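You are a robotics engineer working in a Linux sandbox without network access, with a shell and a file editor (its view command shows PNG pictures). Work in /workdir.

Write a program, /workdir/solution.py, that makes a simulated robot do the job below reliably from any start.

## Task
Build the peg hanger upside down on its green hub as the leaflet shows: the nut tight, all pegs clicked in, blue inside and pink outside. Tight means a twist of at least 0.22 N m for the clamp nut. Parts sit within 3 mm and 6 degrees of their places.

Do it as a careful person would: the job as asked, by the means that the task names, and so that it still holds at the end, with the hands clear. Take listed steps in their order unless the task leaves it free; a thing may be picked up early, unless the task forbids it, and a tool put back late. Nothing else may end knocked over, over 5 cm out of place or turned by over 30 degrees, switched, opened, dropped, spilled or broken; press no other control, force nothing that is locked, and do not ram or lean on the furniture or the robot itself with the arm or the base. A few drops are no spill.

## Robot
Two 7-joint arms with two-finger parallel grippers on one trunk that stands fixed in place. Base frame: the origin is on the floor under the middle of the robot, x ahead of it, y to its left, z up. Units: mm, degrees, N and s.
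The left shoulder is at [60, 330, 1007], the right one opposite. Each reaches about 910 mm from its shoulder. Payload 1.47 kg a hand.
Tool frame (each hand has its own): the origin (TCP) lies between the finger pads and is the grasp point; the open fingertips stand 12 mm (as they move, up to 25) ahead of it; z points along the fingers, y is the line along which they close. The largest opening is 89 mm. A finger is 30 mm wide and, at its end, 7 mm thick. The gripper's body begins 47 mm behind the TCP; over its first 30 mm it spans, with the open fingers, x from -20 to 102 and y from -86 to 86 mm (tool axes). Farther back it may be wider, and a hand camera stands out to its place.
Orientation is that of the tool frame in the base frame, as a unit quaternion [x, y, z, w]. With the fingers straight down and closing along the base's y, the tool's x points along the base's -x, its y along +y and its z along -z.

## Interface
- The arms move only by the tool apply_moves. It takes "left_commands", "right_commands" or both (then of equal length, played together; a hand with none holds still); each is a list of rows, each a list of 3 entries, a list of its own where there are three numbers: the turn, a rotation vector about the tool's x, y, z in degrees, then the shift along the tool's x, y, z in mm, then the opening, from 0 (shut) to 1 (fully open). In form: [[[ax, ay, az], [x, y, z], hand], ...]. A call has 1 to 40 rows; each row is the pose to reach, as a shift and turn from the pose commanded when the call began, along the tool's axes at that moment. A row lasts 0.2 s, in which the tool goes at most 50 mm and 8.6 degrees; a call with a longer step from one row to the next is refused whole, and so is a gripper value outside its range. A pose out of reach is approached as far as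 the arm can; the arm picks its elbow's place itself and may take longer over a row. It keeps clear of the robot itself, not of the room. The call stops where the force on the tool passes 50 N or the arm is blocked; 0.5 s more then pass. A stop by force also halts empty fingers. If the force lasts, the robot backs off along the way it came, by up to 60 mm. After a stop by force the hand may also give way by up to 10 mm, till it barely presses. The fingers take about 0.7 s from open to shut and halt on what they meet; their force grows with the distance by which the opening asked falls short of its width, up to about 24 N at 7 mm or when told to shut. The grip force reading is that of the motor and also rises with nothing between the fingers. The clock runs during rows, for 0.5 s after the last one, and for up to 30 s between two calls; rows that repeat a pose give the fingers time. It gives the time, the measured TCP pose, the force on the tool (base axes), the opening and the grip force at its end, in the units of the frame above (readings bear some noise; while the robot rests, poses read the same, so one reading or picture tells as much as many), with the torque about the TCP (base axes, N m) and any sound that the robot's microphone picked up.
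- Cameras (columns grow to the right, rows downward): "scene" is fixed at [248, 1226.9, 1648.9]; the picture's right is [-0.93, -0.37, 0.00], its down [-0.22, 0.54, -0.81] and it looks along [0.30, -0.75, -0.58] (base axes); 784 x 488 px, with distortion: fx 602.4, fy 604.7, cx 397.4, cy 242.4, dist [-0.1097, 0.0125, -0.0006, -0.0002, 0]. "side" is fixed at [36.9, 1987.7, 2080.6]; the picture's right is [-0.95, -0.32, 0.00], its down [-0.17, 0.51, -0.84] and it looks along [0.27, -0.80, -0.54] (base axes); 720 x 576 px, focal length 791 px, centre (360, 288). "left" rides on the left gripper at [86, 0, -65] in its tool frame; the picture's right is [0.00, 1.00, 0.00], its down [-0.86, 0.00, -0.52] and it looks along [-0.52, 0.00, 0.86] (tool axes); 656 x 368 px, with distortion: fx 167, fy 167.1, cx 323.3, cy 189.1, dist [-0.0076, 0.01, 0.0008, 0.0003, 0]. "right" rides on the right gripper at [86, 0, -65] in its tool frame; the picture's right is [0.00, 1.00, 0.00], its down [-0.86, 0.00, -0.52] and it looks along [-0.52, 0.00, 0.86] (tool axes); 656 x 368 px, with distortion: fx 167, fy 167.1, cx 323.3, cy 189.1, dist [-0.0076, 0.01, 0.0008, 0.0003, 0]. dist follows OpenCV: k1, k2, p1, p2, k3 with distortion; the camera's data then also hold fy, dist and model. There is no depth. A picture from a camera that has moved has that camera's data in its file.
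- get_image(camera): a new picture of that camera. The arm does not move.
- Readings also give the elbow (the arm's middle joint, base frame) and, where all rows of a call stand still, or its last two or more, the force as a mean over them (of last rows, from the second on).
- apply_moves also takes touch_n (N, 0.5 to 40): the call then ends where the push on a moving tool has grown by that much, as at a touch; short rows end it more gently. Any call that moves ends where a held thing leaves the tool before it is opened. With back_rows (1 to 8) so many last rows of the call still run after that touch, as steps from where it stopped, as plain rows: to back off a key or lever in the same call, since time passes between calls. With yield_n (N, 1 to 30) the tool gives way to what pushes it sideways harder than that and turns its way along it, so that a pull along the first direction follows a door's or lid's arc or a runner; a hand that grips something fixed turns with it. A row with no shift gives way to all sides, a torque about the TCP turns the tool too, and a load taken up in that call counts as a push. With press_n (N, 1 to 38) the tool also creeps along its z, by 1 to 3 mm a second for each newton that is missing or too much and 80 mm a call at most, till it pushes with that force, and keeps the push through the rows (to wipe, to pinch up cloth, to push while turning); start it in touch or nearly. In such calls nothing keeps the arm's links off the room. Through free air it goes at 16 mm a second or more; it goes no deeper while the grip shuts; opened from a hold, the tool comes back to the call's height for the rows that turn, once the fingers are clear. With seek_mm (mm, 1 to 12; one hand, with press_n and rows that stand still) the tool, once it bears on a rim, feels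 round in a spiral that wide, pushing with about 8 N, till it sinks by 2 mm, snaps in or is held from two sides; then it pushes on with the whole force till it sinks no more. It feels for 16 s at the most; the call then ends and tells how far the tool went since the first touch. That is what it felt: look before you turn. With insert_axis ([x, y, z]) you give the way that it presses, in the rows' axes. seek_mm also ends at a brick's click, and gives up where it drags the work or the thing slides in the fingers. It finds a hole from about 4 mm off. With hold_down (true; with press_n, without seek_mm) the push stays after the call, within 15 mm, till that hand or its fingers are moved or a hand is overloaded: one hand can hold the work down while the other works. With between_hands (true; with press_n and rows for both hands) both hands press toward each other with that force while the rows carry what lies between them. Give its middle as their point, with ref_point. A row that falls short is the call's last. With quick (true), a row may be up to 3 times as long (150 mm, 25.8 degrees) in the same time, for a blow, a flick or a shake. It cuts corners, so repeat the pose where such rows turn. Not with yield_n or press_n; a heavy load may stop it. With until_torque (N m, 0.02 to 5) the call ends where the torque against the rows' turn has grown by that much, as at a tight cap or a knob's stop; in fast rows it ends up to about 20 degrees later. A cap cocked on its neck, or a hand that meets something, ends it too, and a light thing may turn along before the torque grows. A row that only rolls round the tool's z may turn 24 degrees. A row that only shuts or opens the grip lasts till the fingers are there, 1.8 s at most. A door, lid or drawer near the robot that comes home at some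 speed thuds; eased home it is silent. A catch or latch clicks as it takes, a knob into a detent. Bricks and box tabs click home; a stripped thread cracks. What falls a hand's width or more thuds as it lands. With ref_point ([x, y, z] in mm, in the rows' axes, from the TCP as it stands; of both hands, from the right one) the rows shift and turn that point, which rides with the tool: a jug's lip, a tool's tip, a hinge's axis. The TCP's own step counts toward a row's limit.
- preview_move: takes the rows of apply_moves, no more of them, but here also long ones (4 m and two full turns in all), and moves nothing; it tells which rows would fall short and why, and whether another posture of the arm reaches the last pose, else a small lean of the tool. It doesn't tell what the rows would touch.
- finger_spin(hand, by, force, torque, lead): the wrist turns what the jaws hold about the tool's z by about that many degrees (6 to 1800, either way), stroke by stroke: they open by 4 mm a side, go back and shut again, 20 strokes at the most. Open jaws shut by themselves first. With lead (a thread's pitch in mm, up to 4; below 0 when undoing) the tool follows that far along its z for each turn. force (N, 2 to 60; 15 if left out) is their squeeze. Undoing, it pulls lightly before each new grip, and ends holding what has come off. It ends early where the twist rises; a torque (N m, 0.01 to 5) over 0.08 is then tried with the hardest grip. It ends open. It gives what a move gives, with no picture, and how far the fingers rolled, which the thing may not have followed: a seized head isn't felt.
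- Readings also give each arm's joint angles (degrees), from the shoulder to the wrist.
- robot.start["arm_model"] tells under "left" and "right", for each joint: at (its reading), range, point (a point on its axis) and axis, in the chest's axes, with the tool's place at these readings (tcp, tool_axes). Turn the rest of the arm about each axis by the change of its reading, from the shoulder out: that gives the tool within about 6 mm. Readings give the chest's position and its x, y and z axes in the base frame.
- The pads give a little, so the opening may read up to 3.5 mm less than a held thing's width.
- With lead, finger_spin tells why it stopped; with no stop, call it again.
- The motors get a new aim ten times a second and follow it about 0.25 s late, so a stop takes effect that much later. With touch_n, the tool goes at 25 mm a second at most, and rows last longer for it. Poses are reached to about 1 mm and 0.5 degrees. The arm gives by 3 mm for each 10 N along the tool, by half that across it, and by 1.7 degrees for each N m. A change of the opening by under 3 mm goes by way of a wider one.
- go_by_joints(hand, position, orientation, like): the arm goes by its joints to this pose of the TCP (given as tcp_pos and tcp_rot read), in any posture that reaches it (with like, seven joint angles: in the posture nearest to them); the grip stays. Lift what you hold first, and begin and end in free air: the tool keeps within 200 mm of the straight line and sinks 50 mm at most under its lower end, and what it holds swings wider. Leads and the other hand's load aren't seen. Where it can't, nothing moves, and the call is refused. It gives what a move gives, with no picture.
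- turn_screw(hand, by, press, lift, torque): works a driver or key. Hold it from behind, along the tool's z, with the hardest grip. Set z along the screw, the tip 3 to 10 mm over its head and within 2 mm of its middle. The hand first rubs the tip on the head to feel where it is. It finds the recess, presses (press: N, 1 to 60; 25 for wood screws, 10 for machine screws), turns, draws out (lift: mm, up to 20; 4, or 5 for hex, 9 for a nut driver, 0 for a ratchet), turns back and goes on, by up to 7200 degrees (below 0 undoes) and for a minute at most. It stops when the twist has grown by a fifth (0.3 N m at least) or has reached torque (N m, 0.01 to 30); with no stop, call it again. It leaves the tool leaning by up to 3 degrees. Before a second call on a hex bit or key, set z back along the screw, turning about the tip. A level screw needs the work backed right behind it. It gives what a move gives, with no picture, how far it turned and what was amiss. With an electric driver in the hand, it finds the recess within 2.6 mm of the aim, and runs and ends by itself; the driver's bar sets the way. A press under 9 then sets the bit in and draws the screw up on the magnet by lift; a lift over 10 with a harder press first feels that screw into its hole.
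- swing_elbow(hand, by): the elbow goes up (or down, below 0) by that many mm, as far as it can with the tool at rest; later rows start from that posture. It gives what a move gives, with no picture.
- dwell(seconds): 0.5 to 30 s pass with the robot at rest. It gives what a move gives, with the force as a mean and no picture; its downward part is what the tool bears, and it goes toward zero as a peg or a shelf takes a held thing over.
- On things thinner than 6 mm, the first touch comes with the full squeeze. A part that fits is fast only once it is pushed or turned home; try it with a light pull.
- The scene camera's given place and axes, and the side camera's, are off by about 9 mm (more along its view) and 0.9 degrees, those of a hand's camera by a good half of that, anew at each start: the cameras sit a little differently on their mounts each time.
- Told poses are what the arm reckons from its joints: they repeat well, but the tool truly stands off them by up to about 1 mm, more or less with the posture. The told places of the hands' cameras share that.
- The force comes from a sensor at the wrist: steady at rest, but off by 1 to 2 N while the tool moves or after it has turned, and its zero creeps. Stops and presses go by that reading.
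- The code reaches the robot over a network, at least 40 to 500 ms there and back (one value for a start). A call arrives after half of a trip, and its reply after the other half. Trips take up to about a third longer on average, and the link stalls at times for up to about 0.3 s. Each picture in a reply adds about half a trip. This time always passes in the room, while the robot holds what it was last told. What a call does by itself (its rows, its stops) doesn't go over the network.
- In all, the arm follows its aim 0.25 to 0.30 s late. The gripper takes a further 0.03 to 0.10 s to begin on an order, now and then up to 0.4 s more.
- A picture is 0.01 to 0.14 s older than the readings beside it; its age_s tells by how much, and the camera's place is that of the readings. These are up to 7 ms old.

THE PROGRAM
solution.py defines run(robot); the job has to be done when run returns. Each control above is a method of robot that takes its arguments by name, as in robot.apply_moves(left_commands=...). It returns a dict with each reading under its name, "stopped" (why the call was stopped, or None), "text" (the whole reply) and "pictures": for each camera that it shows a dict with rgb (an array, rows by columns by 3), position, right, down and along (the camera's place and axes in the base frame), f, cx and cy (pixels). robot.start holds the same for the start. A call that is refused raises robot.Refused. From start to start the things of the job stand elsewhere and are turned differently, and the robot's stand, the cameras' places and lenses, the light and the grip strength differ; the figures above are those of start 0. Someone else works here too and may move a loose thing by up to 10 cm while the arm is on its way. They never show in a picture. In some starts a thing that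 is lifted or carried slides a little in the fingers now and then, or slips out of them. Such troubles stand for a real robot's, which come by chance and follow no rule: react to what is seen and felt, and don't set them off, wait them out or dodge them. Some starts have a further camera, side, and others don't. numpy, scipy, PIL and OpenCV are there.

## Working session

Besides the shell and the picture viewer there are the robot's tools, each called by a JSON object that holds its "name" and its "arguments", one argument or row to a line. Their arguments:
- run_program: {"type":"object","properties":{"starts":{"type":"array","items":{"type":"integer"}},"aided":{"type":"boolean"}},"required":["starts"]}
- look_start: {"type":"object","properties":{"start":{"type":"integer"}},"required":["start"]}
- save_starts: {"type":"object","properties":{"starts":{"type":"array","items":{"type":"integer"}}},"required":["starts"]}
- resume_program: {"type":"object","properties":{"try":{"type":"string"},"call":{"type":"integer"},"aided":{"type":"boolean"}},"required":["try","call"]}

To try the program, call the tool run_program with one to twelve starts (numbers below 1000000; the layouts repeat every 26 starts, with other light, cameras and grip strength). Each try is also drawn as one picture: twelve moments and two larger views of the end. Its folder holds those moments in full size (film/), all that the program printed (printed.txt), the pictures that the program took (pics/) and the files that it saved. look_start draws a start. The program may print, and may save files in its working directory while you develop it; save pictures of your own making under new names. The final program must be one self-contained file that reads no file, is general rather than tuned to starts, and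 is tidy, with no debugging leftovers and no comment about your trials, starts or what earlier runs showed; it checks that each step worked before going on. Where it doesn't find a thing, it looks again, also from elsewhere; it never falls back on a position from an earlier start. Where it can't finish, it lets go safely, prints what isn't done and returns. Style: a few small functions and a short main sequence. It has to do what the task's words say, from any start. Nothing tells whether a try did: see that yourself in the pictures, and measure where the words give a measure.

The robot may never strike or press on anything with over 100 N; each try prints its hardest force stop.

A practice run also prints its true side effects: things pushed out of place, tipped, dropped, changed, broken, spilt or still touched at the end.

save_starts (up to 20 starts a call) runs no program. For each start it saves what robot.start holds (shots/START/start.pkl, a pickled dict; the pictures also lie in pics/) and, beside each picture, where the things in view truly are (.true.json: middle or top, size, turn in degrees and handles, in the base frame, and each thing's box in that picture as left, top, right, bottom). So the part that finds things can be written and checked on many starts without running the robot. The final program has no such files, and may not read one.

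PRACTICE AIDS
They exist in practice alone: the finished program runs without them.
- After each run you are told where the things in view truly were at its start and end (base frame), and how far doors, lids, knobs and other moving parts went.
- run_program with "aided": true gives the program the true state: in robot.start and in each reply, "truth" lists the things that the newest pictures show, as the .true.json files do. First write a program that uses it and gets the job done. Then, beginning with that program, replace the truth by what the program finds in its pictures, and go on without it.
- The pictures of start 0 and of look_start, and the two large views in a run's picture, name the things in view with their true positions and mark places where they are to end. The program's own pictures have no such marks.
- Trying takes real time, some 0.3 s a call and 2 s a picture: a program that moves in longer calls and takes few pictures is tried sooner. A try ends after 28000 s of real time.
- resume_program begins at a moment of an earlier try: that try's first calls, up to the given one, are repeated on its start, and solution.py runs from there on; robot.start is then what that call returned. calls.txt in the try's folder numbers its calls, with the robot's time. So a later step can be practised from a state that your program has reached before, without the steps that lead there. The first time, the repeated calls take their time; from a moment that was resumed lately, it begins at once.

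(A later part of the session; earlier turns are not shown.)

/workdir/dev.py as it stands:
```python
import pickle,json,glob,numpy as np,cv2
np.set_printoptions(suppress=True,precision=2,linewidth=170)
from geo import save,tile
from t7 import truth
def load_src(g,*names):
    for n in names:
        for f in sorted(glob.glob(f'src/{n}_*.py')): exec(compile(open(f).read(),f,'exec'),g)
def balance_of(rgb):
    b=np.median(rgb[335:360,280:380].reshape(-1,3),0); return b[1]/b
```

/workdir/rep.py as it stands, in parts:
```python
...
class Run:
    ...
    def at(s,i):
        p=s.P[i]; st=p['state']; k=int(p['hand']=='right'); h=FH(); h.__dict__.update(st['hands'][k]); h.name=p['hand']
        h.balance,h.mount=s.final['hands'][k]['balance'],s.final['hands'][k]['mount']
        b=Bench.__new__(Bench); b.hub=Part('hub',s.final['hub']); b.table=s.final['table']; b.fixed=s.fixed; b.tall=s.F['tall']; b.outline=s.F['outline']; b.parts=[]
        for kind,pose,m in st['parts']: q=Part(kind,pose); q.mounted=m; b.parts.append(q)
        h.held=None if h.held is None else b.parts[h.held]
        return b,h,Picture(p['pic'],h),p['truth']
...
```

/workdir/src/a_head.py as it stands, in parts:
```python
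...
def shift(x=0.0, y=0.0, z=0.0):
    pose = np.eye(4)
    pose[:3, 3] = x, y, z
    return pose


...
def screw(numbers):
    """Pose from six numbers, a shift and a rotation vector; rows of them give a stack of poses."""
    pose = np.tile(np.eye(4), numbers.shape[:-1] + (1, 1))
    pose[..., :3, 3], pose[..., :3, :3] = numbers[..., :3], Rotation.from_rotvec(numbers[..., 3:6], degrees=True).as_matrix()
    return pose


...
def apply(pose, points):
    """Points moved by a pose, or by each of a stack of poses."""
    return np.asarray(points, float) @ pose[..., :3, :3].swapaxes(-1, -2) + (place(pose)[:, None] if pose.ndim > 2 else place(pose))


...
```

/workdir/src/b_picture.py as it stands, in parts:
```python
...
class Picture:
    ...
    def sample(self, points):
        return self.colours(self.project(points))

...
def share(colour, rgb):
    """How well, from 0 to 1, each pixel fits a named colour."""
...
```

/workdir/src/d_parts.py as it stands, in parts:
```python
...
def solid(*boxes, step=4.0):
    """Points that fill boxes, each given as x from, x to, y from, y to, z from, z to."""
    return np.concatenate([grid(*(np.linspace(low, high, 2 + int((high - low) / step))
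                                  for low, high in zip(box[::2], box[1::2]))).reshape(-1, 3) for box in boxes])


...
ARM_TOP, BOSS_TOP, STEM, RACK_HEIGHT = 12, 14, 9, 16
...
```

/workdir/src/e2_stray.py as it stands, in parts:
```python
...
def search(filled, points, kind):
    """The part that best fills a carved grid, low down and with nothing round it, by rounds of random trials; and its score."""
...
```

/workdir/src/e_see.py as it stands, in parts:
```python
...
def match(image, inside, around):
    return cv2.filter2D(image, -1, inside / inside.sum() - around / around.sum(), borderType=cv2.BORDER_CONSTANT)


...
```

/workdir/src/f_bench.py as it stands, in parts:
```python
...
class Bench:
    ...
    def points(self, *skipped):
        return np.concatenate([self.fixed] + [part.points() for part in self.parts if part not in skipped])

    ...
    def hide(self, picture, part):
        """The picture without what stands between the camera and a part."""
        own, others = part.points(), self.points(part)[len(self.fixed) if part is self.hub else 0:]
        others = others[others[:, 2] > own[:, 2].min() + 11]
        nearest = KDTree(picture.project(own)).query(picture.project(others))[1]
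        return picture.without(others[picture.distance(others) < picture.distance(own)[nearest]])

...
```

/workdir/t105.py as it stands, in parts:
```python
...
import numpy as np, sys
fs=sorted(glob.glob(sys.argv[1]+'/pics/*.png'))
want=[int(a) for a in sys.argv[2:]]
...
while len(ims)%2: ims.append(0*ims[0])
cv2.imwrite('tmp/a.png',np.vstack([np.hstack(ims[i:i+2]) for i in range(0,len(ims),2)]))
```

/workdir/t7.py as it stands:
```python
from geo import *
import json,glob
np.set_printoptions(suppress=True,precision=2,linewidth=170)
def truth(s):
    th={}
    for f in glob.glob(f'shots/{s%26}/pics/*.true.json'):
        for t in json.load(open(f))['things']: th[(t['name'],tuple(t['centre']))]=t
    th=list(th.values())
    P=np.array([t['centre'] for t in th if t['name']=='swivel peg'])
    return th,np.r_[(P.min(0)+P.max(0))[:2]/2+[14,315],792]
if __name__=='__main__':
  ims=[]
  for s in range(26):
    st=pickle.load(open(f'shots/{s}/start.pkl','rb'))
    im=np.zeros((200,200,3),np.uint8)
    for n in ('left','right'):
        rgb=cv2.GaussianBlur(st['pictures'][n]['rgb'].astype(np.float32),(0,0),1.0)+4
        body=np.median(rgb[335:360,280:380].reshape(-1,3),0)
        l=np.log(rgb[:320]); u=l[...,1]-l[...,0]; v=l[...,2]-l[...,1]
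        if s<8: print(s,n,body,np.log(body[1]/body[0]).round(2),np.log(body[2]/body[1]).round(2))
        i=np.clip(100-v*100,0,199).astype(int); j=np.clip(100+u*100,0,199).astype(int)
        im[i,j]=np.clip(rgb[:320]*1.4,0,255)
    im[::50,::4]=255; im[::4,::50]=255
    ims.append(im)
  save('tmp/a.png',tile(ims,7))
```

View /workdir/runs/041_start205/film.png

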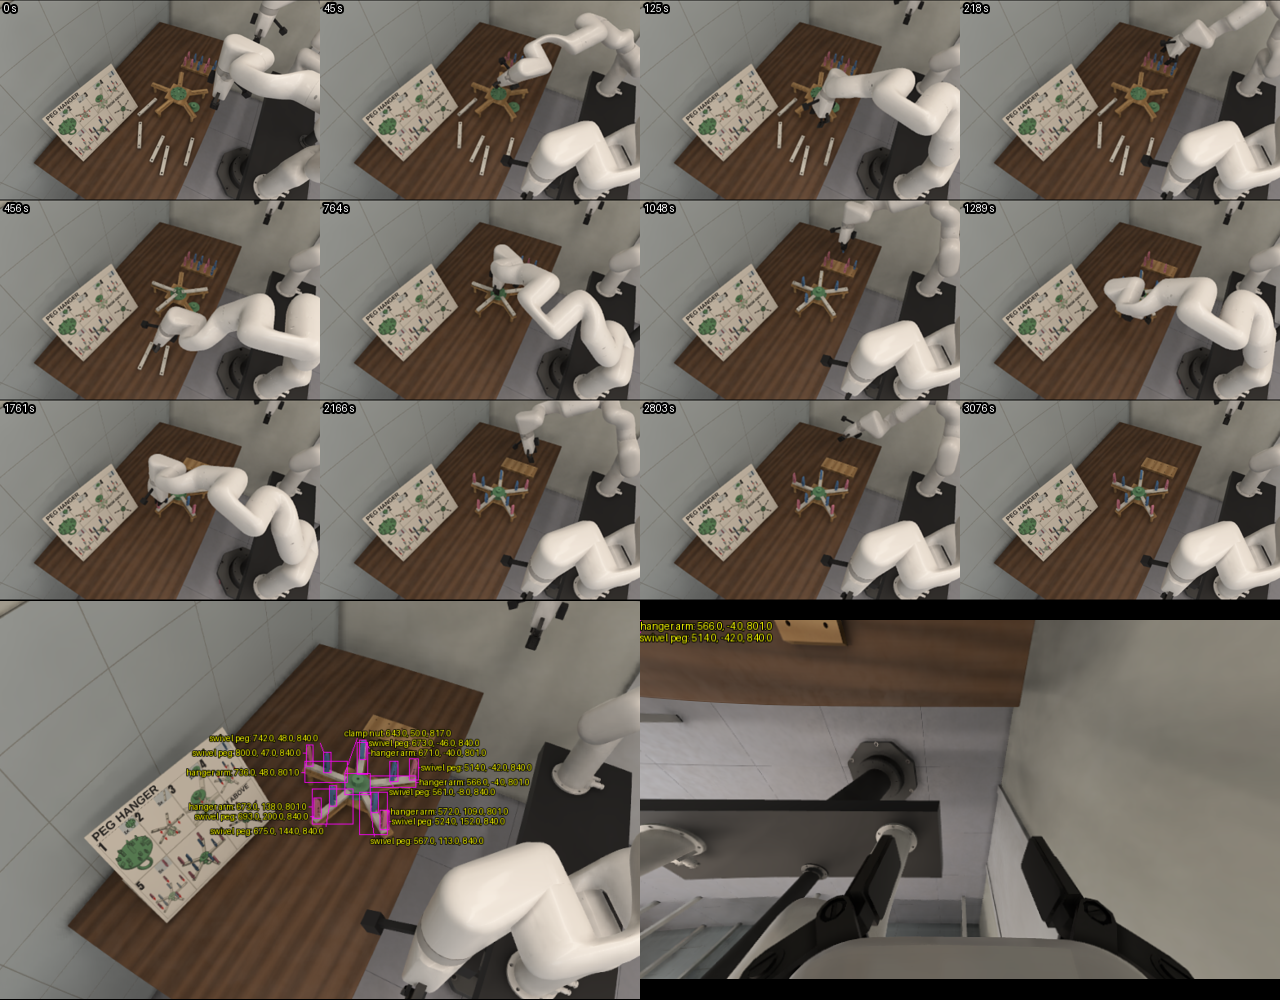

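```bash
cd /workdir; export OMP_NUM_THREADS=1; cat > t107.py <<'E'
from rep import *
import re,sys
LINE=solid((8,140,-4,4,ARM_TOP,ARM_TOP))
def gaps(pictures,arm):
    rgb=np.concatenate([p.sample(apply(arm,LINE)) for p in pictures]); rgb=rgb[rgb.max(-1)>1]
    if not len(rgb): return (0,0,0,0,0)
    return (len(rgb),*[round(float(share(c,rgb).mean()),2) for c in('white','table','wood','green')])
out=[]
for d in sorted(glob.glob('runs/03[5-7]*/pics.pkl'))[int(sys.argv[1])::2]:
    name=d.split('/')[1]; r=Run(name); k=None; done=set()
    for l in open(r.dir+'/trace.txt'):
        m=re.match(r'\d+ pic \w+ (\d+)',l)
        if m: k=int(m[1]); continue
        if 'last look arm' in l or 'sits arm' in l:
            arr=[np.array(eval('['+a+']')) for a in re.findall(r'\[([^\]]*)\]',l)[:2]]
            if len(arr[1])!=4: continue
            b,h,pic,_=r.at(k); arms=[p for p in b.parts if p.kind=='arm']
            if 'last look' in l or 'sits arm 1' in l:
                a=min([p for p in arms if p.mounted==('sits' in l)],key=lambda p:np.linalg.norm(p.points()-apply(h.pose,50*Z),axis=1).min())
                pics=[b.hide(pic,a)]; pose=a.pose@screw(arr[0])
                out.append((l.split('[')[0].strip(),name,k,arr[1],gaps(pics,pose),gaps(pics,pose@shift(58)),gaps(pics,pose@shift(-58))))
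            elif k not in done:
                done.add(k); n=int(l.split()[3]); P=[r.at(i)[2] for i in range(k-n+1,k+1)]
                for a in arms:
                    if a.mounted:
                        pics=[b.hide(p,a) for p in P]
                        out.append(('insp',name,k,arr[1],gaps(pics,a.pose),gaps(pics,a.pose@shift(58)),gaps(pics,a.pose@shift(-58))))
    del r
pickle.dump(out,open(f'tmp/gaps{sys.argv[1]}.pkl','wb'))
E
time (python3 t107.py 0 & python3 t107.py 1; wait)
cat > t108.py <<'E'
import pickle,numpy as np
np.set_printoptions(suppress=True,precision=2,linewidth=170)
o=pickle.load(open('tmp/gaps0.pkl','rb'))+pickle.load(open('tmp/gaps1.pkl','rb'))
for key in sorted({x[0] for x in o}):
    r=[x for x in o if x[0]==key and (key=='insp' or x[3][0]>.22 and x[3][1:].max()>.3)]
    print(key,len(r))
    for j,n in ((4,'true'),(5,'+58'),(6,'-58')):
        G=np.array([x[j] for x in r]); print('  ',n,'white',np.percentile(G[:,1],[0,1,5,50,95,100]),'other',np.percentile(G[:,2:].sum(1),[0,1,5,50,95,99,100]))
    for x in sorted(r,key=lambda x:-sum(x[4][2:]))[:9]: print('     ',x[1:5])
E
python3 t108.py
```

```text
# last look arm 189
   true white [0.54 0.85 0.91 0.96 0.99 0.99] other [0.   0.   0.   0.   0.04 0.11 0.36]
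   +58 white [0.16 0.3  0.51 0.57 0.91 0.97] other [0.   0.   0.09 0.4  0.44 0.67 0.82]
   -58 white [0.   0.29 0.6  0.65 0.79 1.  ] other [0.   0.04 0.14 0.3  0.35 0.46 0.78]
      ('035_start119', 29, array([0.45, 0.  , 1.  , 0.  ]), (280, 0.54, 0.36, 0.0, 0.0))
      ('036_start133', 152, array([0.62, 0.  , 1.  , 1.  ]), (240, 0.9, 0.08, 0.05, 0.0))
      ('036_start133', 232, array([0.51, 0.  , 0.94, 1.  ]), (236, 0.9, 0.07, 0.04, 0.0))
      ('036_start133', 87, array([0.58, 0.  , 0.94, 1.  ]), (234, 0.92, 0.06, 0.05, 0.0))
      ('035_start115', 26, array([0.38, 0.6 , 0.  , 1.  ]), (92, 0.83, 0.09, 0.0, 0.0))
      ('035_start115', 50, array([0.94, 1.  , 1.  , 1.  ]), (280, 0.92, 0.06, 0.0, 0.0))
      ('035_start115', 35, array([0.34, 1.  , 0.  , 1.  ]), (92, 0.85, 0.05, 0.0, 0.0))
      ('035_start115', 38, array([0.99, 0.75, 1.  , 1.  ]), (280, 0.92, 0.05, 0.0, 0.0))
      ('035_start116', 26, array([0.8 , 0.  , 0.31, 0.25]), (280, 0.94, 0.04, 0.0, 0.0))
# sits arm 1 174
   true white [0.89 0.9  0.91 0.95 0.98 0.99] other [0.   0.   0.   0.   0.02 0.05 0.06]
   +58 white [0.48 0.49 0.51 0.58 0.94 0.98] other [0.   0.   0.   0.28 0.43 0.48 0.54]
   -58 white [0.62 0.63 0.7  0.75 0.83 0.93] other [0.   0.04 0.11 0.17 0.25 0.31 0.34]
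      ('035_start116', 43, array([0.73, 0.  , 0.  , 0.5 ]), (280, 0.89, 0.06, 0.0, 0.0))
      ('035_start115', 52, array([0.97, 0.88, 1.  , 1.  ]), (280, 0.91, 0.06, 0.0, 0.0))
      ('035_start116', 88, array([0.97, 0.88, 1.  , 1.  ]), (280, 0.9, 0.04, 0.0, 0.0))
      ('035_start116', 94, array([0.96, 1.  , 1.  , 1.  ]), (280, 0.91, 0.04, 0.0, 0.0))
      ('036_start132', 34, array([0.91, 1.  , 1.  , 1.  ]), (280, 0.93, 0.04, 0.0, 0.0))
      ('035_start115', 40, array([0.91, 1.  , 1.  , 1.  ]), (280, 0.91, 0.04, 0.0, 0.0))
      ('035_start114', 46, array([0.94, 1.  , 1.  , 1.  ]), (280, 0.9, 0.03, 0.0, 0.0))
      ('037_start179', 37, array([0.93, 1.  , 1.  , 1.  ]), (280, 0.91, 0.03, 0.0, 0.0))
      ('035_start114', 43, array([0.96, 1.  , 0.94, 1.  ]), (280, 0.95, 0.02, 0.0, 0.0))
insp 813
   true white [0.4  0.87 0.91 0.96 0.98 1.  ] other [0.   0.   0.   0.   0.04 0.13 0.79]
   +58 white [0.   0.01 0.07 0.58 0.83 0.9 ] other [0.   0.07 0.12 0.38 0.95 1.11 1.21]
   -58 white [0.11 0.74 0.76 0.95 0.98 1.  ] other [0.   0.   0.   0.   0.17 0.18 1.04]
      ('036_start142', 51, array([0.09, 0.  , 0.44, 0.31]), (812, 0.4, 0.48, 0.21, 0.1))
      ('036_start142', 47, array([0.07, 0.  , 0.31, 0.25]), (784, 0.42, 0.49, 0.17, 0.08))
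      ('037_start180', 52, array([0.82, 0.  , 1.  , 1.  ]), (698, 0.74, 0.27, 0.04, 0.0))
      ('035_start115', 64, array([0.8, 0. , 1. , 1. ]), (628, 0.73, 0.26, 0.03, 0.0))
      ('037_start167', 76, array([0.8, 0. , 1. , 1. ]), (714, 0.8, 0.19, 0.02, 0.0))
      ('037_start181', 85, array([0.82, 0.  , 1.  , 1.  ]), (752, 0.88, 0.11, 0.06, 0.0))
      ('035_start116', 106, array([0.82, 0.  , 1.  , 1.  ]), (616, 0.9, 0.1, 0.04, 0.0))
      ('037_start171', 52, array([0.81, 0.  , 1.  , 1.  ]), (606, 0.84, 0.14, 0.0, 0.0))
      ('035_start115', 64, array([0.8, 0. , 1. , 1. ]), (636, 0.87, 0.12, 0.01, 0.0))
real	0m26.658s
user	0m46.774s
sys	0m2.254s
```

```bash
cd /workdir; export OMP_NUM_THREADS=1; python3 - <<'E'
import glob,re,numpy as np
R=[]
for f in sorted(glob.glob('runs/03[4-7]_*/trace.txt')):
    for l in open(f):
        if 'PLAN nut' in l: break
        if re.search('sits arm [34]',l): R.append((eval('['+re.findall(r'\[([^\]]*)\]',l)[1]+']'),f[5:18]))
R.sort(key=lambda r:r[0][1]); print(len(R)); print(*R[:8],sep='\n')
E
python3 - <<'E'
import glob,json,numpy as np
d='/workdir/runs/041_start205'
fs=sorted(glob.glob(d+'/pics/*.json'),key=lambda f:int(f.split('/')[-1].split('_')[0]))[4:]
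fs=[f for f in sorted(glob.glob(d+'/pics/*.json'),key=lambda f:int(f.split('/')[-1].split('_')[0])) if not f.split('/')[-1].startswith('000')]
calls=[l.split() for l in open(d+'/calls.txt')]
g=[c for c in calls if c[-1]=='get_image']
print(len(fs),len(g))
for f,c in zip(fs,g):
    if 640<float(c[1])<1750:
        j=json.load(open(f)); print(f.split('/')[-1][:-5],c[0],c[1],np.round(j['position']).astype(int).tolist(),end=' | ')
print([c for c in calls if c[-1]=='finger_spin'])
E
```

```text
230
([0.07, 0.0, 0.31, 0.25], '036_start142/')
([0.09, 0.0, 0.44, 0.31], '036_start142/')
([0.83, 0.12, 0.19, 0.25], '035_start116/')
([0.34, 0.19, 0.12, 0.31], '035_start116/')
([1.0, 1.0, 1.0, 1.0], '034_start58/t')
([1.0, 1.0, 1.0, 1.0], '034_start58/t')
([0.99, 1.0, 1.0, 1.0], '034_start58/t')
([1.0, 1.0, 1.0, 1.0], '034_start58/t')
374 374
418_left 370 789.0 [722, 13, 921] | 424_left 376 795.7 [653, 85, 1001] | 428_left 380 800.8 [642, 50, 1025] | 433_left 384 805.8 [622, 20, 1001] | 441_left 392 816.8 [653, 84, 1001] | 445_left 396 821.7 [643, 50, 1025] | 449_left 400 826.6 [622, 21, 1001] | 511_right 460 927.1 [618, 78, 1002] | 514_right 463 931.1 [643, 51, 1024] | 517_right 466 935.1 [657, 18, 1001] | 523_right 471 945.3 [728, -298, 936] | 530_right 478 958.6 [765, 52, 972] | 535_right 483 968.1 [794, 51, 1003] | 542_left 490 981.7 [609, -234, 918] | 549_left 497 993.6 [690, 198, 956] | 555_left 502 1001.9 [696, 217, 989] | 563_right 510 1014.4 [714, -226, 906] | 570_right 517 1025.9 [622, 38, 944] | 575_right 522 1034.6 [631, 44, 974] | 579_right 526 1039.6 [713, -299, 907] | 589_right 535 1054.2 [500, 156, 942] | 594_right 540 1062.3 [492, 160, 974] | 599_right 545 1069.2 [618, -285, 906] | 607_right 553 1083.2 [696, -116, 943] | 612_right 558 1091.9 [701, -125, 972] | 616_right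 562 1096.2 [588, 59, 997] | 623_right 568 1103.8 [643, 51, 1024] | 628_right 573 1110.2 [657, 18, 1001] | 635_right 580 1120.8 [618, 77, 1001] | 639_right 584 1125.8 [644, 51, 1026] | 644_right 589 1132.0 [657, 18, 1001] | 650_left 595 1145.5 [606, -297, 946] | 659_left 604 1161.9 [564, 211, 1017] | 666_left 610 1169.9 [606, 289, 975] | 670_left 614 1175.2 [613, 381, 1061] | 674_left 618 1180.4 [589, 468, 975] | 680_right 624 1190.2 [565, -118, 1016] | 686_right 630 1198.4 [587, -190, 974] | 692_right 636 1207.6 [584, -281, 1059] | 698_right 642 1217.3 [606, -370, 975] | 705_right 648 1226.8 [709, -120, 972] | 707_right 650 1228.2 [694, -395, 996] | 711_right 654 1233.8 [511, -429, 1000] | 718_right 661 1244.6 [513, -69, 980] | 720_right 663 1246.5 [629, -138, 943] | 726_right 669 1254.1 [539, -83, 974] | 729_right 672 1257.8 [578, -167, 865] | 734_right 677 1263.7 [737, -112, 915] | 740_left 683 1271.6 [774, 202, 981] | 742_left 685 1273.2 [696, 490, 996] | 747_left 690 1280.2 [513, 531, 1001] | 755_left 697 1290.8 [513, 170, 981] | 757_left 699 1292.8 [574, 258, 934] | 763_left 705 1301.6 [455, 195, 958] | 769_left 711 1311.1 [635, 216, 934] | 774_left 716 1317.6 [667, 224, 885] | 779_left 721 1335.3 [632, -238, 937] | 786_left 728 1347.6 [824, 52, 972] | 791_left 733 1356.4 [855, 50, 1002] | 798_left 739 1364.3 [653, 85, 1002] | 803_left 744 1370.7 [644, 50, 1024] | 807_left 748 1375.6 [622, 21, 1001] | 814_right 755 1388.1 [810, -294, 905] | 821_right 762 1400.6 [576, 4, 942] | 826_right 767 1409.0 [584, 9, 973] | 830_right 771 1415.7 [810, -227, 906] | 839_right 779 1431.0 [453, 189, 944] | 844_right 784 1439.8 [445, 196, 973] | 849_right 789 1447.2 [762, -233, 906] | 858_right 798 1461.2 [566, -120, 1016] | 864_right 804 1469.1 [589, -191, 974] | 868_right 808 1474.4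 [614, -279, 1060] | 872_right 812 1479.7 [605, -371, 975] | 877_left 817 1486.9 [563, 213, 1017] | 883_left 823 1494.5 [604, 288, 974] | 887_left 827 1499.7 [614, 380, 1061] | 891_left 831 1504.9 [590, 468, 976] | 896_left 835 1511.5 [774, 201, 981] | 898_left 837 1513.0 [697, 489, 997] | 903_left 842 1520.0 [513, 530, 1001] | 910_left 849 1530.8 [513, 169, 981] | 912_left 851 1532.8 [574, 258, 934] | 918_left 857 1541.9 [455, 195, 958] | 924_left 863 1551.7 [636, 216, 934] | 930_left 869 1559.5 [666, 223, 886] | 936_right 875 1568.2 [709, -120, 972] | 938_right 877 1569.7 [694, -396, 996] | 942_right 881 1575.1 [512, -430, 1000] | 949_right 888 1585.7 [512, -69, 980] | 952_right 890 1587.8 [596, -158, 934] | 958_right 896 1597.0 [466, -121, 959] | 963_right 901 1604.0 [577, -167, 866] | 968_right 906 1609.9 [737, -112, 915] | 971_right 909 1622.7 [697, -337, 867] | 974_right 912 1626.3 [835, -320, 879] | 976_right 914 1628.1 [820, -241, 922] | 978_right 916 1629.9 [816, -157, 880] | 981_right 919 1633.5 [677, -174, 868] | 996_right 933 1676.3 [708, -274, 865] | 999_right 936 1679.9 [845, -243, 877] | 1001_right 938 1681.7 [823, -165, 920] | 1003_right 940 1683.5 [810, -83, 877] | 1006_right 943 1687.2 [674, -113, 865] | 1009_right 946 1694.4 [773, -92, 861] | 1021_left 958 1718.2 [708, 428, 948] | [['361', '660.9', 's', 'finger_spin'], ['363', '712.5', 's', 'finger_spin'], ['365', '763.9', 's', 'finger_spin'], ['367', '786.6', 's', 'finger_spin']]
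```

```bash
cd /workdir; cat > t109.py <<'E'
from dev import *
import numpy as np, sys
fs=sorted(glob.glob(sys.argv[1]+'/pics/*.png'))
want=[int(a) for a in sys.argv[2:]]
ims=[]
for n in want:
    f=[x for x in fs if int(x.split('/')[-1].split('_')[0])==n][0]
    im=cv2.imread(f)[30:330,170:490].copy(); cv2.putText(im,f.split('/')[-1],(5,20),0,.6,(0,255,255),2); ims.append(im)
while len(ims)%4: ims.append(0*ims[0])
cv2.imwrite('tmp/a.png',np.vstack([np.hstack(ims[i:i+4]) for i in range(0,len(ims),4)]))
E
python3 t109.py runs/041_start205 428 445 514 623 639 803 839 844 849 858 877 912; awk '$2>=800 && $2<=935' runs/041_start205/calls.txt | awk '{printf "%s:%s:%s ", $1,$2,substr($4,1,2)} END {print ""}';  awk '$2>=1140 && $2<=1165 || $2>1440 && $2<1465' runs/041_start205/calls.txt | awk '{printf "%s:%s:%s ", $1,$2,substr($4,1,2)} END {print ""}'
```

```text
379:800.7:go 380:800.8:ge 381:802.5:go 382:804.0:go 383:805.6:go 384:805.8:ge 385:807.0:ap 386:808.7:go 387:810.4:go 388:812.2:go 389:813.9:go 390:815.7:go 391:816.7:ap 392:816.8:ge 393:818.4:go 394:820.0:go 395:821.6:go 396:821.7:ge 397:823.4:go 398:824.9:go 399:826.5:go 400:826.6:ge 401:829.6:ap 402:831.4:go 403:833.3:go 404:835.1:go 405:836.9:go 406:838.9:ap 407:841.8:ap 408:843.0:ap 409:846.2:ap 410:847.2:ap 411:848.2:ap 412:850.3:ap 413:851.9:go 414:853.6:go 415:856.0:go 416:857.7:go 417:858.7:ap 418:860.5:ap 419:861.8:ap 420:865.0:ap 421:866.0:ap 422:867.0:ap 423:868.1:ap 424:869.7:go 425:871.4:go 426:872.2:ap 427:874.3:ap 428:875.5:ap 429:878.8:ap 430:879.8:ap 431:880.8:ap 432:881.8:ap 433:883.7:go 434:885.5:go 435:887.2:go 436:888.6:ap 437:890.7:ap 438:891.9:ap 439:895.1:ap 440:896.1:ap 441:897.1:ap 442:898.2:ap 443:899.8:go 444:902.2:go 445:903.8:go 446:905.4:go 447:907.8:go 448:909.4:ap 449:911.4:ap 450:912.7:ap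 451:915.7:ap 452:916.7:ap 453:917.7:ap 454:918.9:ap 455:920.7:go 456:922.5:go 457:924.3:go 458:926.1:go 459:927.0:ap 460:927.1:ge 461:929.2:go 462:931.1:go 463:931.1:ge 464:933.1:go 465:935.0:go 
592:1141.7:go 593:1143.6:go 594:1145.5:ap 595:1145.5:ge 596:1149.3:ap 597:1150.3:ap 598:1153.1:ap 599:1154.9:ap 600:1156.0:ap 601:1157.9:go 602:1159.8:go 603:1161.8:ap 604:1161.9:ge 605:1163.3:ap 606:1165.0:go 785:1441.5:ap 786:1443.4:go 787:1445.2:go 788:1447.1:ap 789:1447.2:ge 790:1451.1:ap 791:1452.1:ap 792:1454.9:ap 793:1456.0:ap 794:1457.0:ap 795:1458.5:go 796:1459.9:go 797:1461.1:ap 798:1461.2:ge 799:1462.5:ap 800:1464.2:go 
```

View /workdir/tmp/a.png

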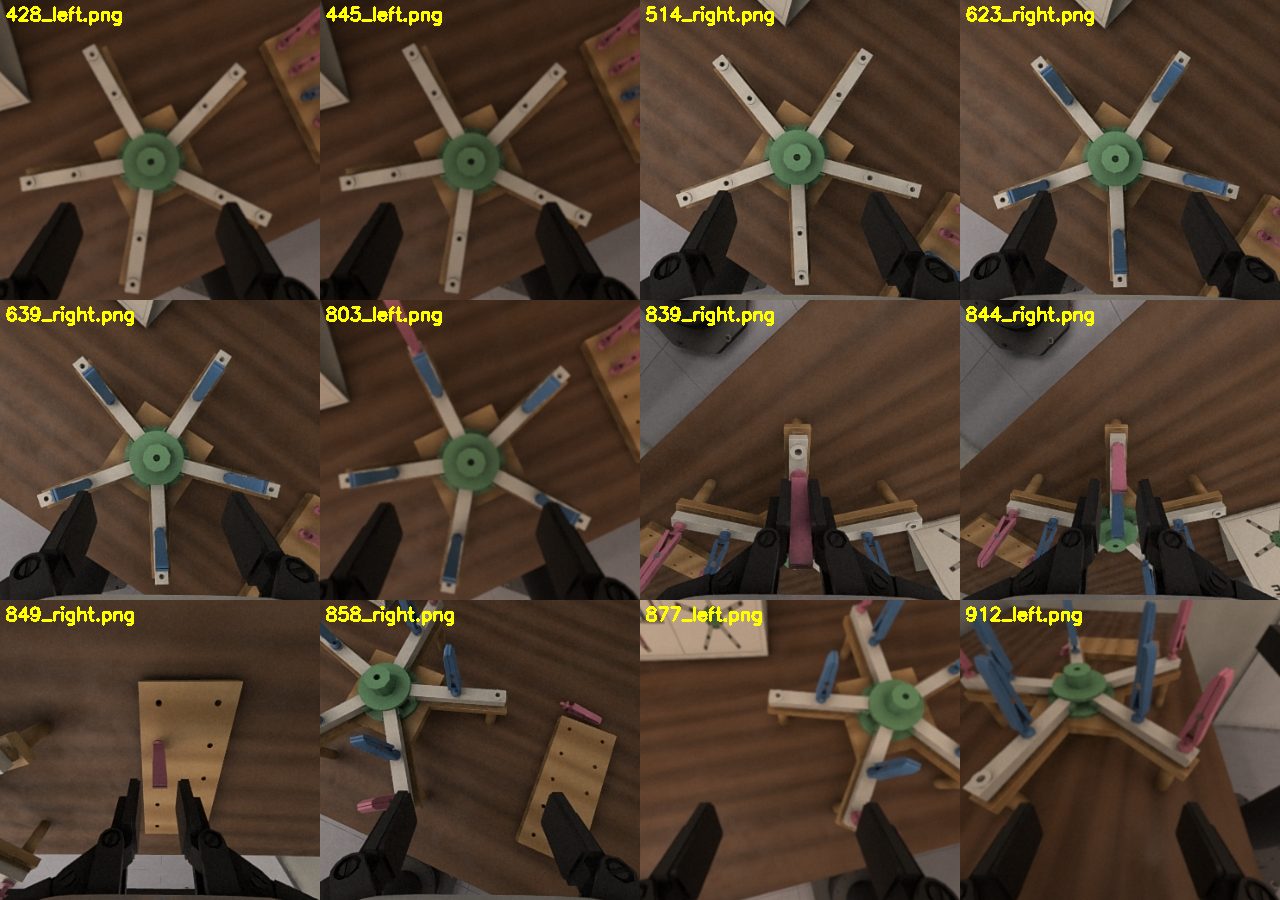

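```bash
cd /workdir; python3 - <<'E'
import glob,json,numpy as np
d='/workdir/runs/041_start205'
fs=[f for f in sorted(glob.glob(d+'/pics/*.json'),key=lambda f:int(f.split('/')[-1].split('_')[0])) if not f.split('/')[-1].startswith('000')]
calls=[l.split() for l in open(d+'/calls.txt')]
g=[c for c in calls if c[-1]=='get_image']
for f,c in zip(fs,g):
    if 1690<float(c[1])<2100:
        j=json.load(open(f)); print(f.split('/')[-1][:-5],c[0],c[1],np.round(j['position']).astype(int).tolist(),end=' | ')
E
awk '$2>=1694 && $2<=1800' runs/041_start205/calls.txt | awk '{printf "%s:%s:%s ", $1,$2,substr($4,1,2)} END {print ""}'
```

```text
1009_right 946 1694.4 [773, -92, 861] | 1021_left 958 1718.2 [708, 428, 948] | 1043_left 980 1756.3 [710, 262, 962] | 1050_left 986 1766.0 [718, 283, 989] | 1054_left 990 1770.9 [563, 211, 1016] | 1060_left 996 1778.2 [605, 288, 975] | 1064_left 1000 1783.4 [613, 380, 1061] | 1068_left 1004 1788.7 [589, 468, 975] | 1074_right 1010 1797.6 [565, -118, 1016] | 1080_right 1016 1805.8 [589, -191, 973] | 1084_right 1020 1811.0 [614, -280, 1060] | 1088_right 1024 1816.4 [605, -371, 975] | 1094_right 1030 1823.9 [710, -120, 972] | 1096_right 1032 1826.2 [696, -394, 996] | 1100_right 1036 1831.8 [513, -429, 1001] | 1107_right 1043 1843.4 [512, -69, 981] | 1109_right 1045 1846.3 [596, -156, 934] | 1116_right 1051 1855.6 [466, -120, 958] | 1121_right 1056 1863.0 [577, -167, 866] | 1126_right 1061 1869.1 [736, -112, 915] | 1132_left 1067 1877.1 [796, 195, 980] | 1134_left 1069 1878.7 [696, 489, 997] | 1138_left 1073 1884.1 [513, 530, 1001] | 1145_left 1080 1894.8 [513, 169, 980] | 1147_left 1082 1896.8 [574, 257, 934] | 1153_left 1088 1905.6 [455, 194, 958] | 1159_left 1094 1915.0 [636, 216, 934] | 1165_left 1100 1922.7 [666, 224, 886] | 1168_left 1103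 1935.0 [563, 212, 1017] | 1174_left 1109 1942.8 [605, 289, 975] | 1178_left 1113 1948.0 [614, 381, 1061] | 1183_left 1117 1953.4 [590, 468, 975] | 1188_right 1122 1961.3 [565, -120, 1016] | 1194_right 1128 1969.5 [589, -191, 974] | 1198_right 1132 1975.5 [613, -279, 1060] | 1202_right 1136 1980.8 [605, -370, 975] | 1208_right 1142 1989.8 [708, -118, 972] | 1210_right 1144 1991.2 [695, -396, 997] | 1214_right 1148 1996.6 [513, -430, 1000] | 1221_right 1155 2007.3 [512, -69, 980] | 1223_right 1157 2009.3 [595, -158, 934] | 1229_right 1163 2018.3 [466, -121, 958] | 1234_right 1168 2025.2 [577, -167, 865] | 1239_right 1173 2031.2 [737, -112, 914] | 1245_left 1179 2040.6 [796, 197, 981] | 1247_left 1181 2043.1 [697, 487, 997] | 1252_left 1186 2050.2 [513, 530, 1001] | 1260_left 1193 2060.9 [513, 170, 982] | 1262_left 1195 2062.9 [573, 257, 934] | 1268_left 1201 2072.0 [455, 194, 959] | 1274_left 1207 2081.4 [635, 216, 934] | 1280_left 1213 2089.2 [667, 225, 885] | 945:1694.3:ap 946:1694.4:ge 947:1696.8:ap 948:1698.6:ap 949:1701.6:ap 950:1703.8:ap 951:1705.8:go 952:1707.6:go 953:1709.4:go 954:1712.0:ap 955:1714.5:go 956:1716.1:go 957:1718.1:ap 958:1718.2:ge 959:1720.5:go 960:1722.1:go 961:1723.9:go 962:1725.7:go 963:1727.4:go 964:1729.2:go 965:1731.0:go 966:1732.5:go 967:1734.0:go 968:1736.2:ap 969:1740.0:ap 970:1741.0:ap 971:1742.1:ap 972:1744.5:ap 973:1745.6:ap 974:1748.2:go 975:1750.1:go 976:1752.1:ap 977:1753.8:go 978:1755.4:go 979:1756.2:ap 980:1756.3:ge 981:1758.1:ap 982:1761.3:ap 983:1763.5:ap 984:1764.5:ap 985:1765.9:ap 986:1766.0:ge 987:1768.1:go 988:1769.7:go 989:1770.7:ap 990:1770.9:ge 991:1772.0:ap 992:1773.6:go 993:1775.2:go 994:1776.9:go 995:1778.1:ap 996:1778.2:ge 997:1780.0:go 998:1781.7:go 999:1783.3:go 1000:1783.4:ge 1001:1785.2:go 1002:1786.9:go 1003:1788.6:go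 1004:1788.7:ge 1005:1790.6:go 1006:1792.3:go 1007:1794.9:go 1008:1796.7:go 1009:1797.5:ap 1010:1797.6:ge 1011:1799.0:ap 
```

```bash
cd /workdir; python3 t105.py runs/041_start205 877 1021 1043 1050 1054 1074
```

```text
(no output)
```

View /workdir/tmp/a.png

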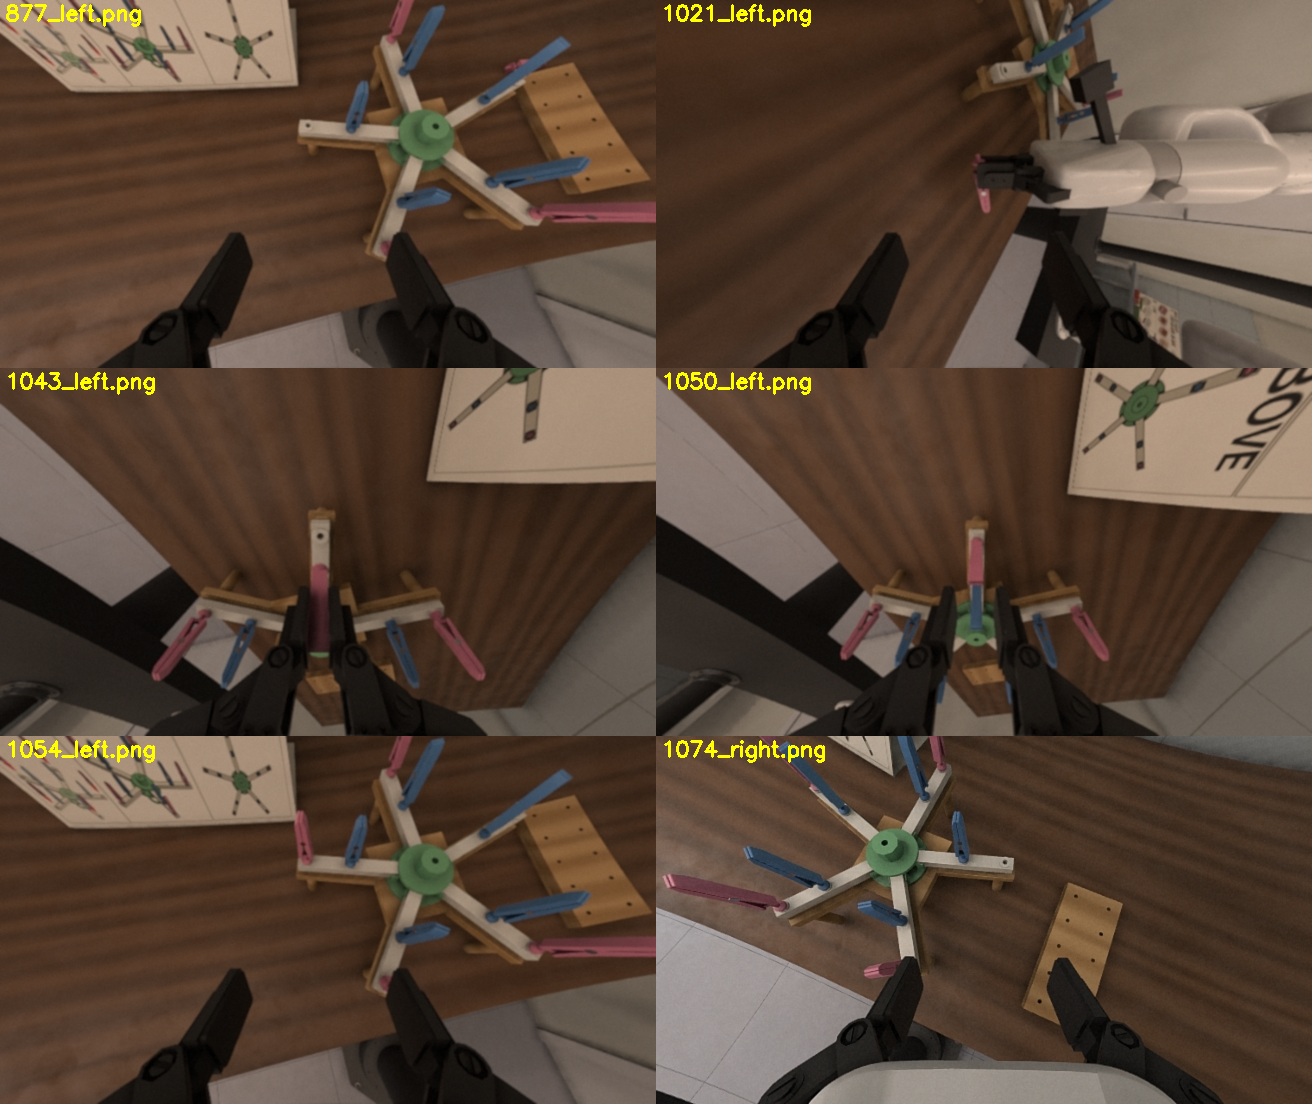

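```bash
cd /workdir; cat > t110.py <<'E'
import glob,json,numpy as np,cv2
d='/workdir/runs/041_start205'
fs=[f for f in sorted(glob.glob(d+'/pics/*.json'),key=lambda f:int(f.split('/')[-1].split('_')[0])) if not f.split('/')[-1].startswith('000')]
g=[c for c in (l.split() for l in open(d+'/calls.txt')) if c[-1]=='get_image']
rows=[]
for tgt,box in (((563,212,1017),(150,300,300,460)),((513,170,981),(0,368,100,560)),((455,194,958),(0,368,100,560))):
    ims=[]
    for f,c in zip(fs,g):
        j=json.load(open(f))
        if float(c[1])>1480 and np.linalg.norm(np.subtract(j['position'],tgt))<6:
            im=cv2.resize(cv2.imread(f[:-4]+'png')[box[0]:box[1],box[2]:box[3]],(160,150)); cv2.putText(im,c[1],(3,12),0,.45,(0,255,255),1); ims.append(im)
    ims=(ims+[0*ims[0]]*10)[:10]; rows+= [cv2.resize(np.hstack(ims[:5]),None,fx=1.7,fy=1.7),cv2.resize(np.hstack(ims[5:]),None,fx=1.7,fy=1.7)]
cv2.imwrite('tmp/a.png',np.vstack(rows[:4]))
E
python3 t110.py
```

```text
(no output)
```

View /workdir/tmp/a.png

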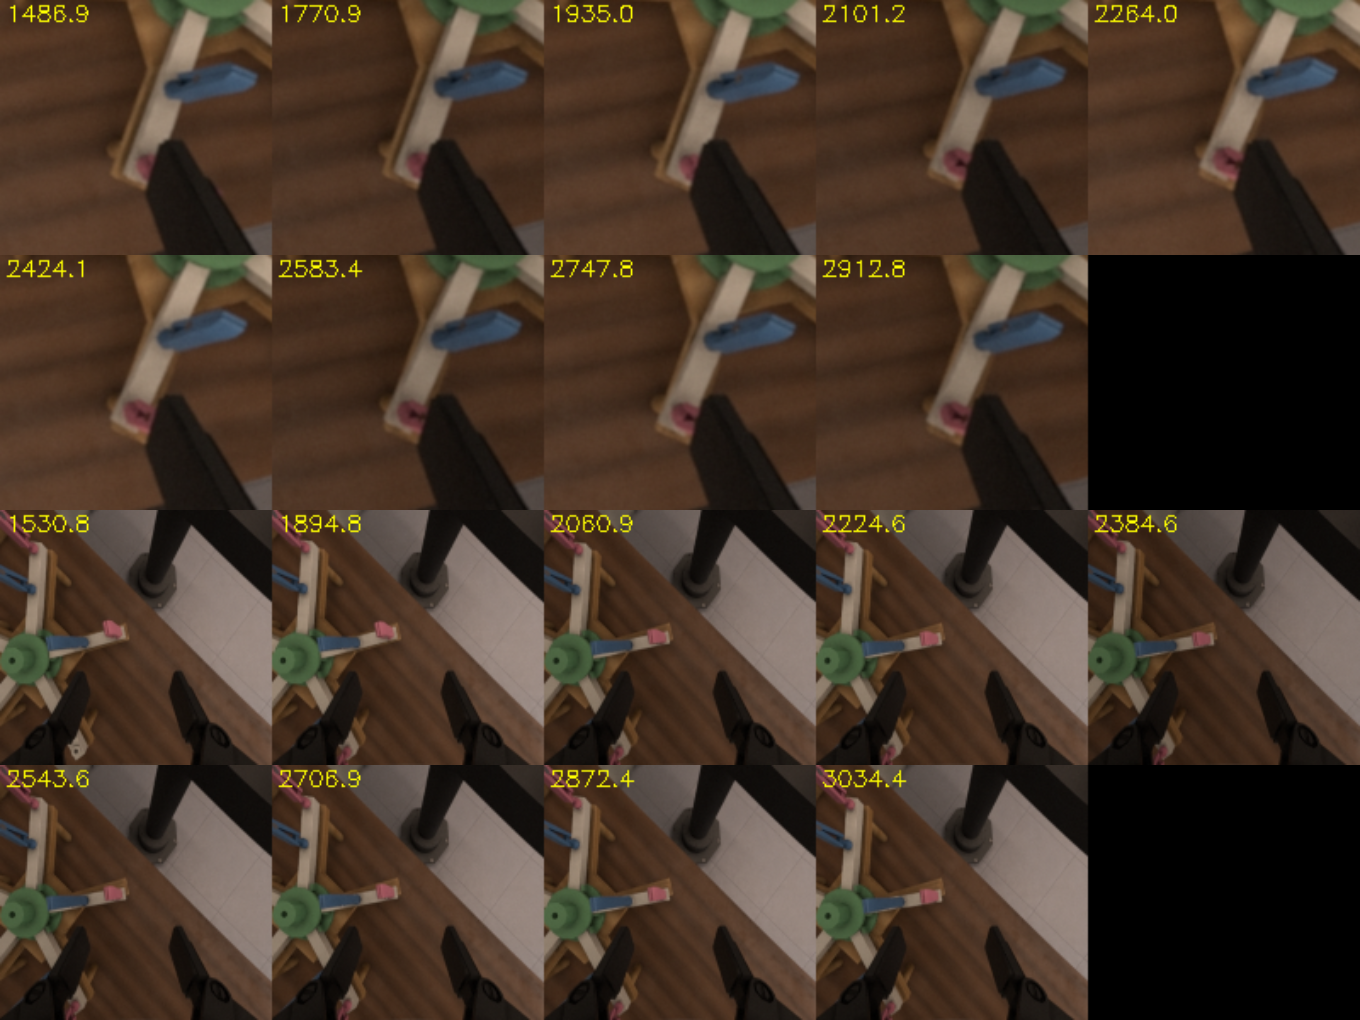

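```bash
cd /workdir; awk '$1>=1113 && $1<=1118 || $1>=1179 && $1<=1194 || $1>=1073 && $1<=1081' runs/041_start205/calls.txt | tr '\n' ';'; echo; cat runs/03[5-7]*/trace.txt | grep -c REFUSED; cat runs/03[5-7]*/trace.txt | grep REFUSED | sed 's/.*} //' | cut -c1-150 | sed 's/[0-9]\+/N/g' | sort | uniq -c;  cat runs/03[67]*/trace.txt | grep -A3 -B1 REFUSED | cut -c1-210 | head -70
```

```text
1073 1884.1 s get_image;1074 1886.0 s go_by_joints;1075 1887.7 s go_by_joints;1076 1889.4 s go_by_joints;1077 1891.2 s go_by_joints;1078 1892.9 s go_by_joints;1079 1894.7 s go_by_joints;1080 1894.8 s get_image;1081 1896.7 s go_by_joints;1113 1948.0 s get_image;1114 1949.8 s go_by_joints;1115 1951.6 s go_by_joints;1116 1953.3 s go_by_joints;1117 1953.4 s get_image;1118 1955.3 s go_by_joints;1179 2040.6 s get_image;1180 2043.0 s go_by_joints;1181 2043.1 s get_image;1182 2044.8 s apply_moves;1183 2046.5 s go_by_joints;1184 2048.3 s go_by_joints;1185 2050.2 s go_by_joints;1186 2050.2 s get_image;1187 2052.1 s go_by_joints;1188 2053.8 s go_by_joints;1189 2055.6 s go_by_joints;1190 2057.3 s go_by_joints;1191 2059.1 s go_by_joints;1192 2060.8 s go_by_joints;1193 2060.9 s get_image;1194 2062.8 s go_by_joints;
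9
      9 it found no way there; nothing moved
521 1041.6 apply r 5r  [628.4, 305.1, 925.5] F [-0.5, -0.5, 0.0] w 12.0  
REFUSED go_by_joints right [636.0005971518847, 269.17901500255437, 866.1677769585879] {} it found no way there; nothing moved
522 1046.1 apply r 16r  [636.4, 269.8, 867.5] F [0.1, 0.0, -0.3] w 12.0  
REFUSED go_by_joints right [653.5717174027202, 269.07537544677905, 883.3177058270126] {} it found no way there; nothing moved
523 1050.2 apply r 16r  [653.6, 269.9, 882.5] F [0.2, 0.3, -0.5] w 12.0  
524 1053.0 go_by r   [619.2, 335.3, 925.6] F [0.2, -0.6, -0.2] w 12.0  
525 1054.8 apply r 5r  [618.4, 334.2, 841.1] F [0.2, -0.2, -0.2] w 12.0  
--
1308 pic left 333 
REFUSED go_by_joints left [463.6581439605263, 470.1901871542086, 836.2117833841661] {} it found no way there; nothing moved
1309 3177.7 apply l 8r  [463.3, 470.6, 836.2] F [-0.3, 0.5, -0.4] w 18.0  
1310 3179.8 go_by l   [415.7, 485.5, 836.2] F [0.1, 0.0, 0.2] w 18.0 ['JOINTS [-21.0, -0.0, 21.0, 0.0, 1.0, -0.0, -1.0]'] 
1311 3181.9 go_by l   [349.9, 515.7, 885.5] F [-0.2, -0.3, 0.9] w 18.0 ['JOINTS [-19.0, -0.0, 19.0, 0.0, -0.0, -0.0, -0.0]'] 
--
200 349.5 apply l 3r  [853.4, 313.3, 906.6] F [0.0, -0.1, 0.1] w 18.4  
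REFUSED go_by_joints left [834.1659842644942, 199.73427710220693, 885.3346617169049] {} it found no way there; nothing moved
201 353.5 apply l 16r  [834.2, 199.9, 884.1] F [-0.1, -1.1, 1.2] w 18.4  
REFUSED go_by_joints left [803.9551523801134, 89.66637607670256, 880.3560272193354] {} it found no way there; nothing moved
202 357.5 apply l 16r  [804.7, 89.9, 881.4] F [-0.7, -1.2, 0.9] w 18.4  
REFUSED go_by_joints left [766.2172084245631, -10.804722556023314, 888.6157719944106] {} it found no way there; nothing moved
203 361.6 apply l 16r  [765.6, -11.3, 888.3] F [1.1, -0.1, -0.1] w 18.4  
204 363.8 go_by l   [724.4, -98.6, 906.0] F [1.8, 1.1, -1.1] w 18.4  
205 365.3 apply l 4r  [724.5, -98.3, 845.7] F [1.8, 1.2, -1.3] w 18.4  
--
562 1132.8 apply r 3r  [630.0, -286.2, 953.9] F [0.0, 0.3, 0.2] w 12.0  
REFUSED go_by_joints right [765.4298096292673, -4.082538351666443, 998.8265927934858] {} it found no way there; nothing moved
563 1136.9 apply r 16r  [764.7, -3.8, 999.4] F [0.0, -0.3, 0.0] w 12.0  
564 1138.5 go_by r   [740.7, 148.8, 953.9] F [-0.4, -0.1, -0.1] w 12.0  
565 1139.6 apply r 2r  [741.2, 147.7, 925.3] F [0.0, -0.2, 0.1] w 12.0  
--
157 278.1 go_by l   [778.0, 19.1, 900.6] F [0.7, -0.1, -0.5] w 18.1  
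REFUSED go_by_joints left [757.5763925598804, -49.50169368948272, 906.599999999994] {} it found no way there; nothing moved
158 282.2 apply l 16r  [757.4, -49.3, 905.3] F [1.1, -0.6, 0.3] w 18.1  
159 283.8 apply l 4r  [757.7, -49.3, 844.3] F [0.9, -0.7, 0.1] w 18.1  
160 pic left 33 
--
298 578.4 go_by r   [660.1, 108.0, 881.4] F [-0.3, -0.7, -0.6] w 17.9  
REFUSED go_by_joints right [720.4367663396631, -84.03767160971057, 885.1999999999995] {} it found no way there; nothing moved
299 582.2 apply r 11r  [720.4, -82.5, 885.7] F [0.5, 0.2, 0.0] w 17.9  
300 584.5 apply r 4r  [720.3, -84.8, 839.3] F [-0.3, 0.4, 0.2] w 17.9  
301 pic right 63 
```

{"name": "save_starts", "arguments": {
  "starts": [205]
}}

```text
shots/205: start.pkl, pics/000_scene.true.json, pics/000_right.true.json, pics/000_left.true.json, pics/000_side.true.json
```

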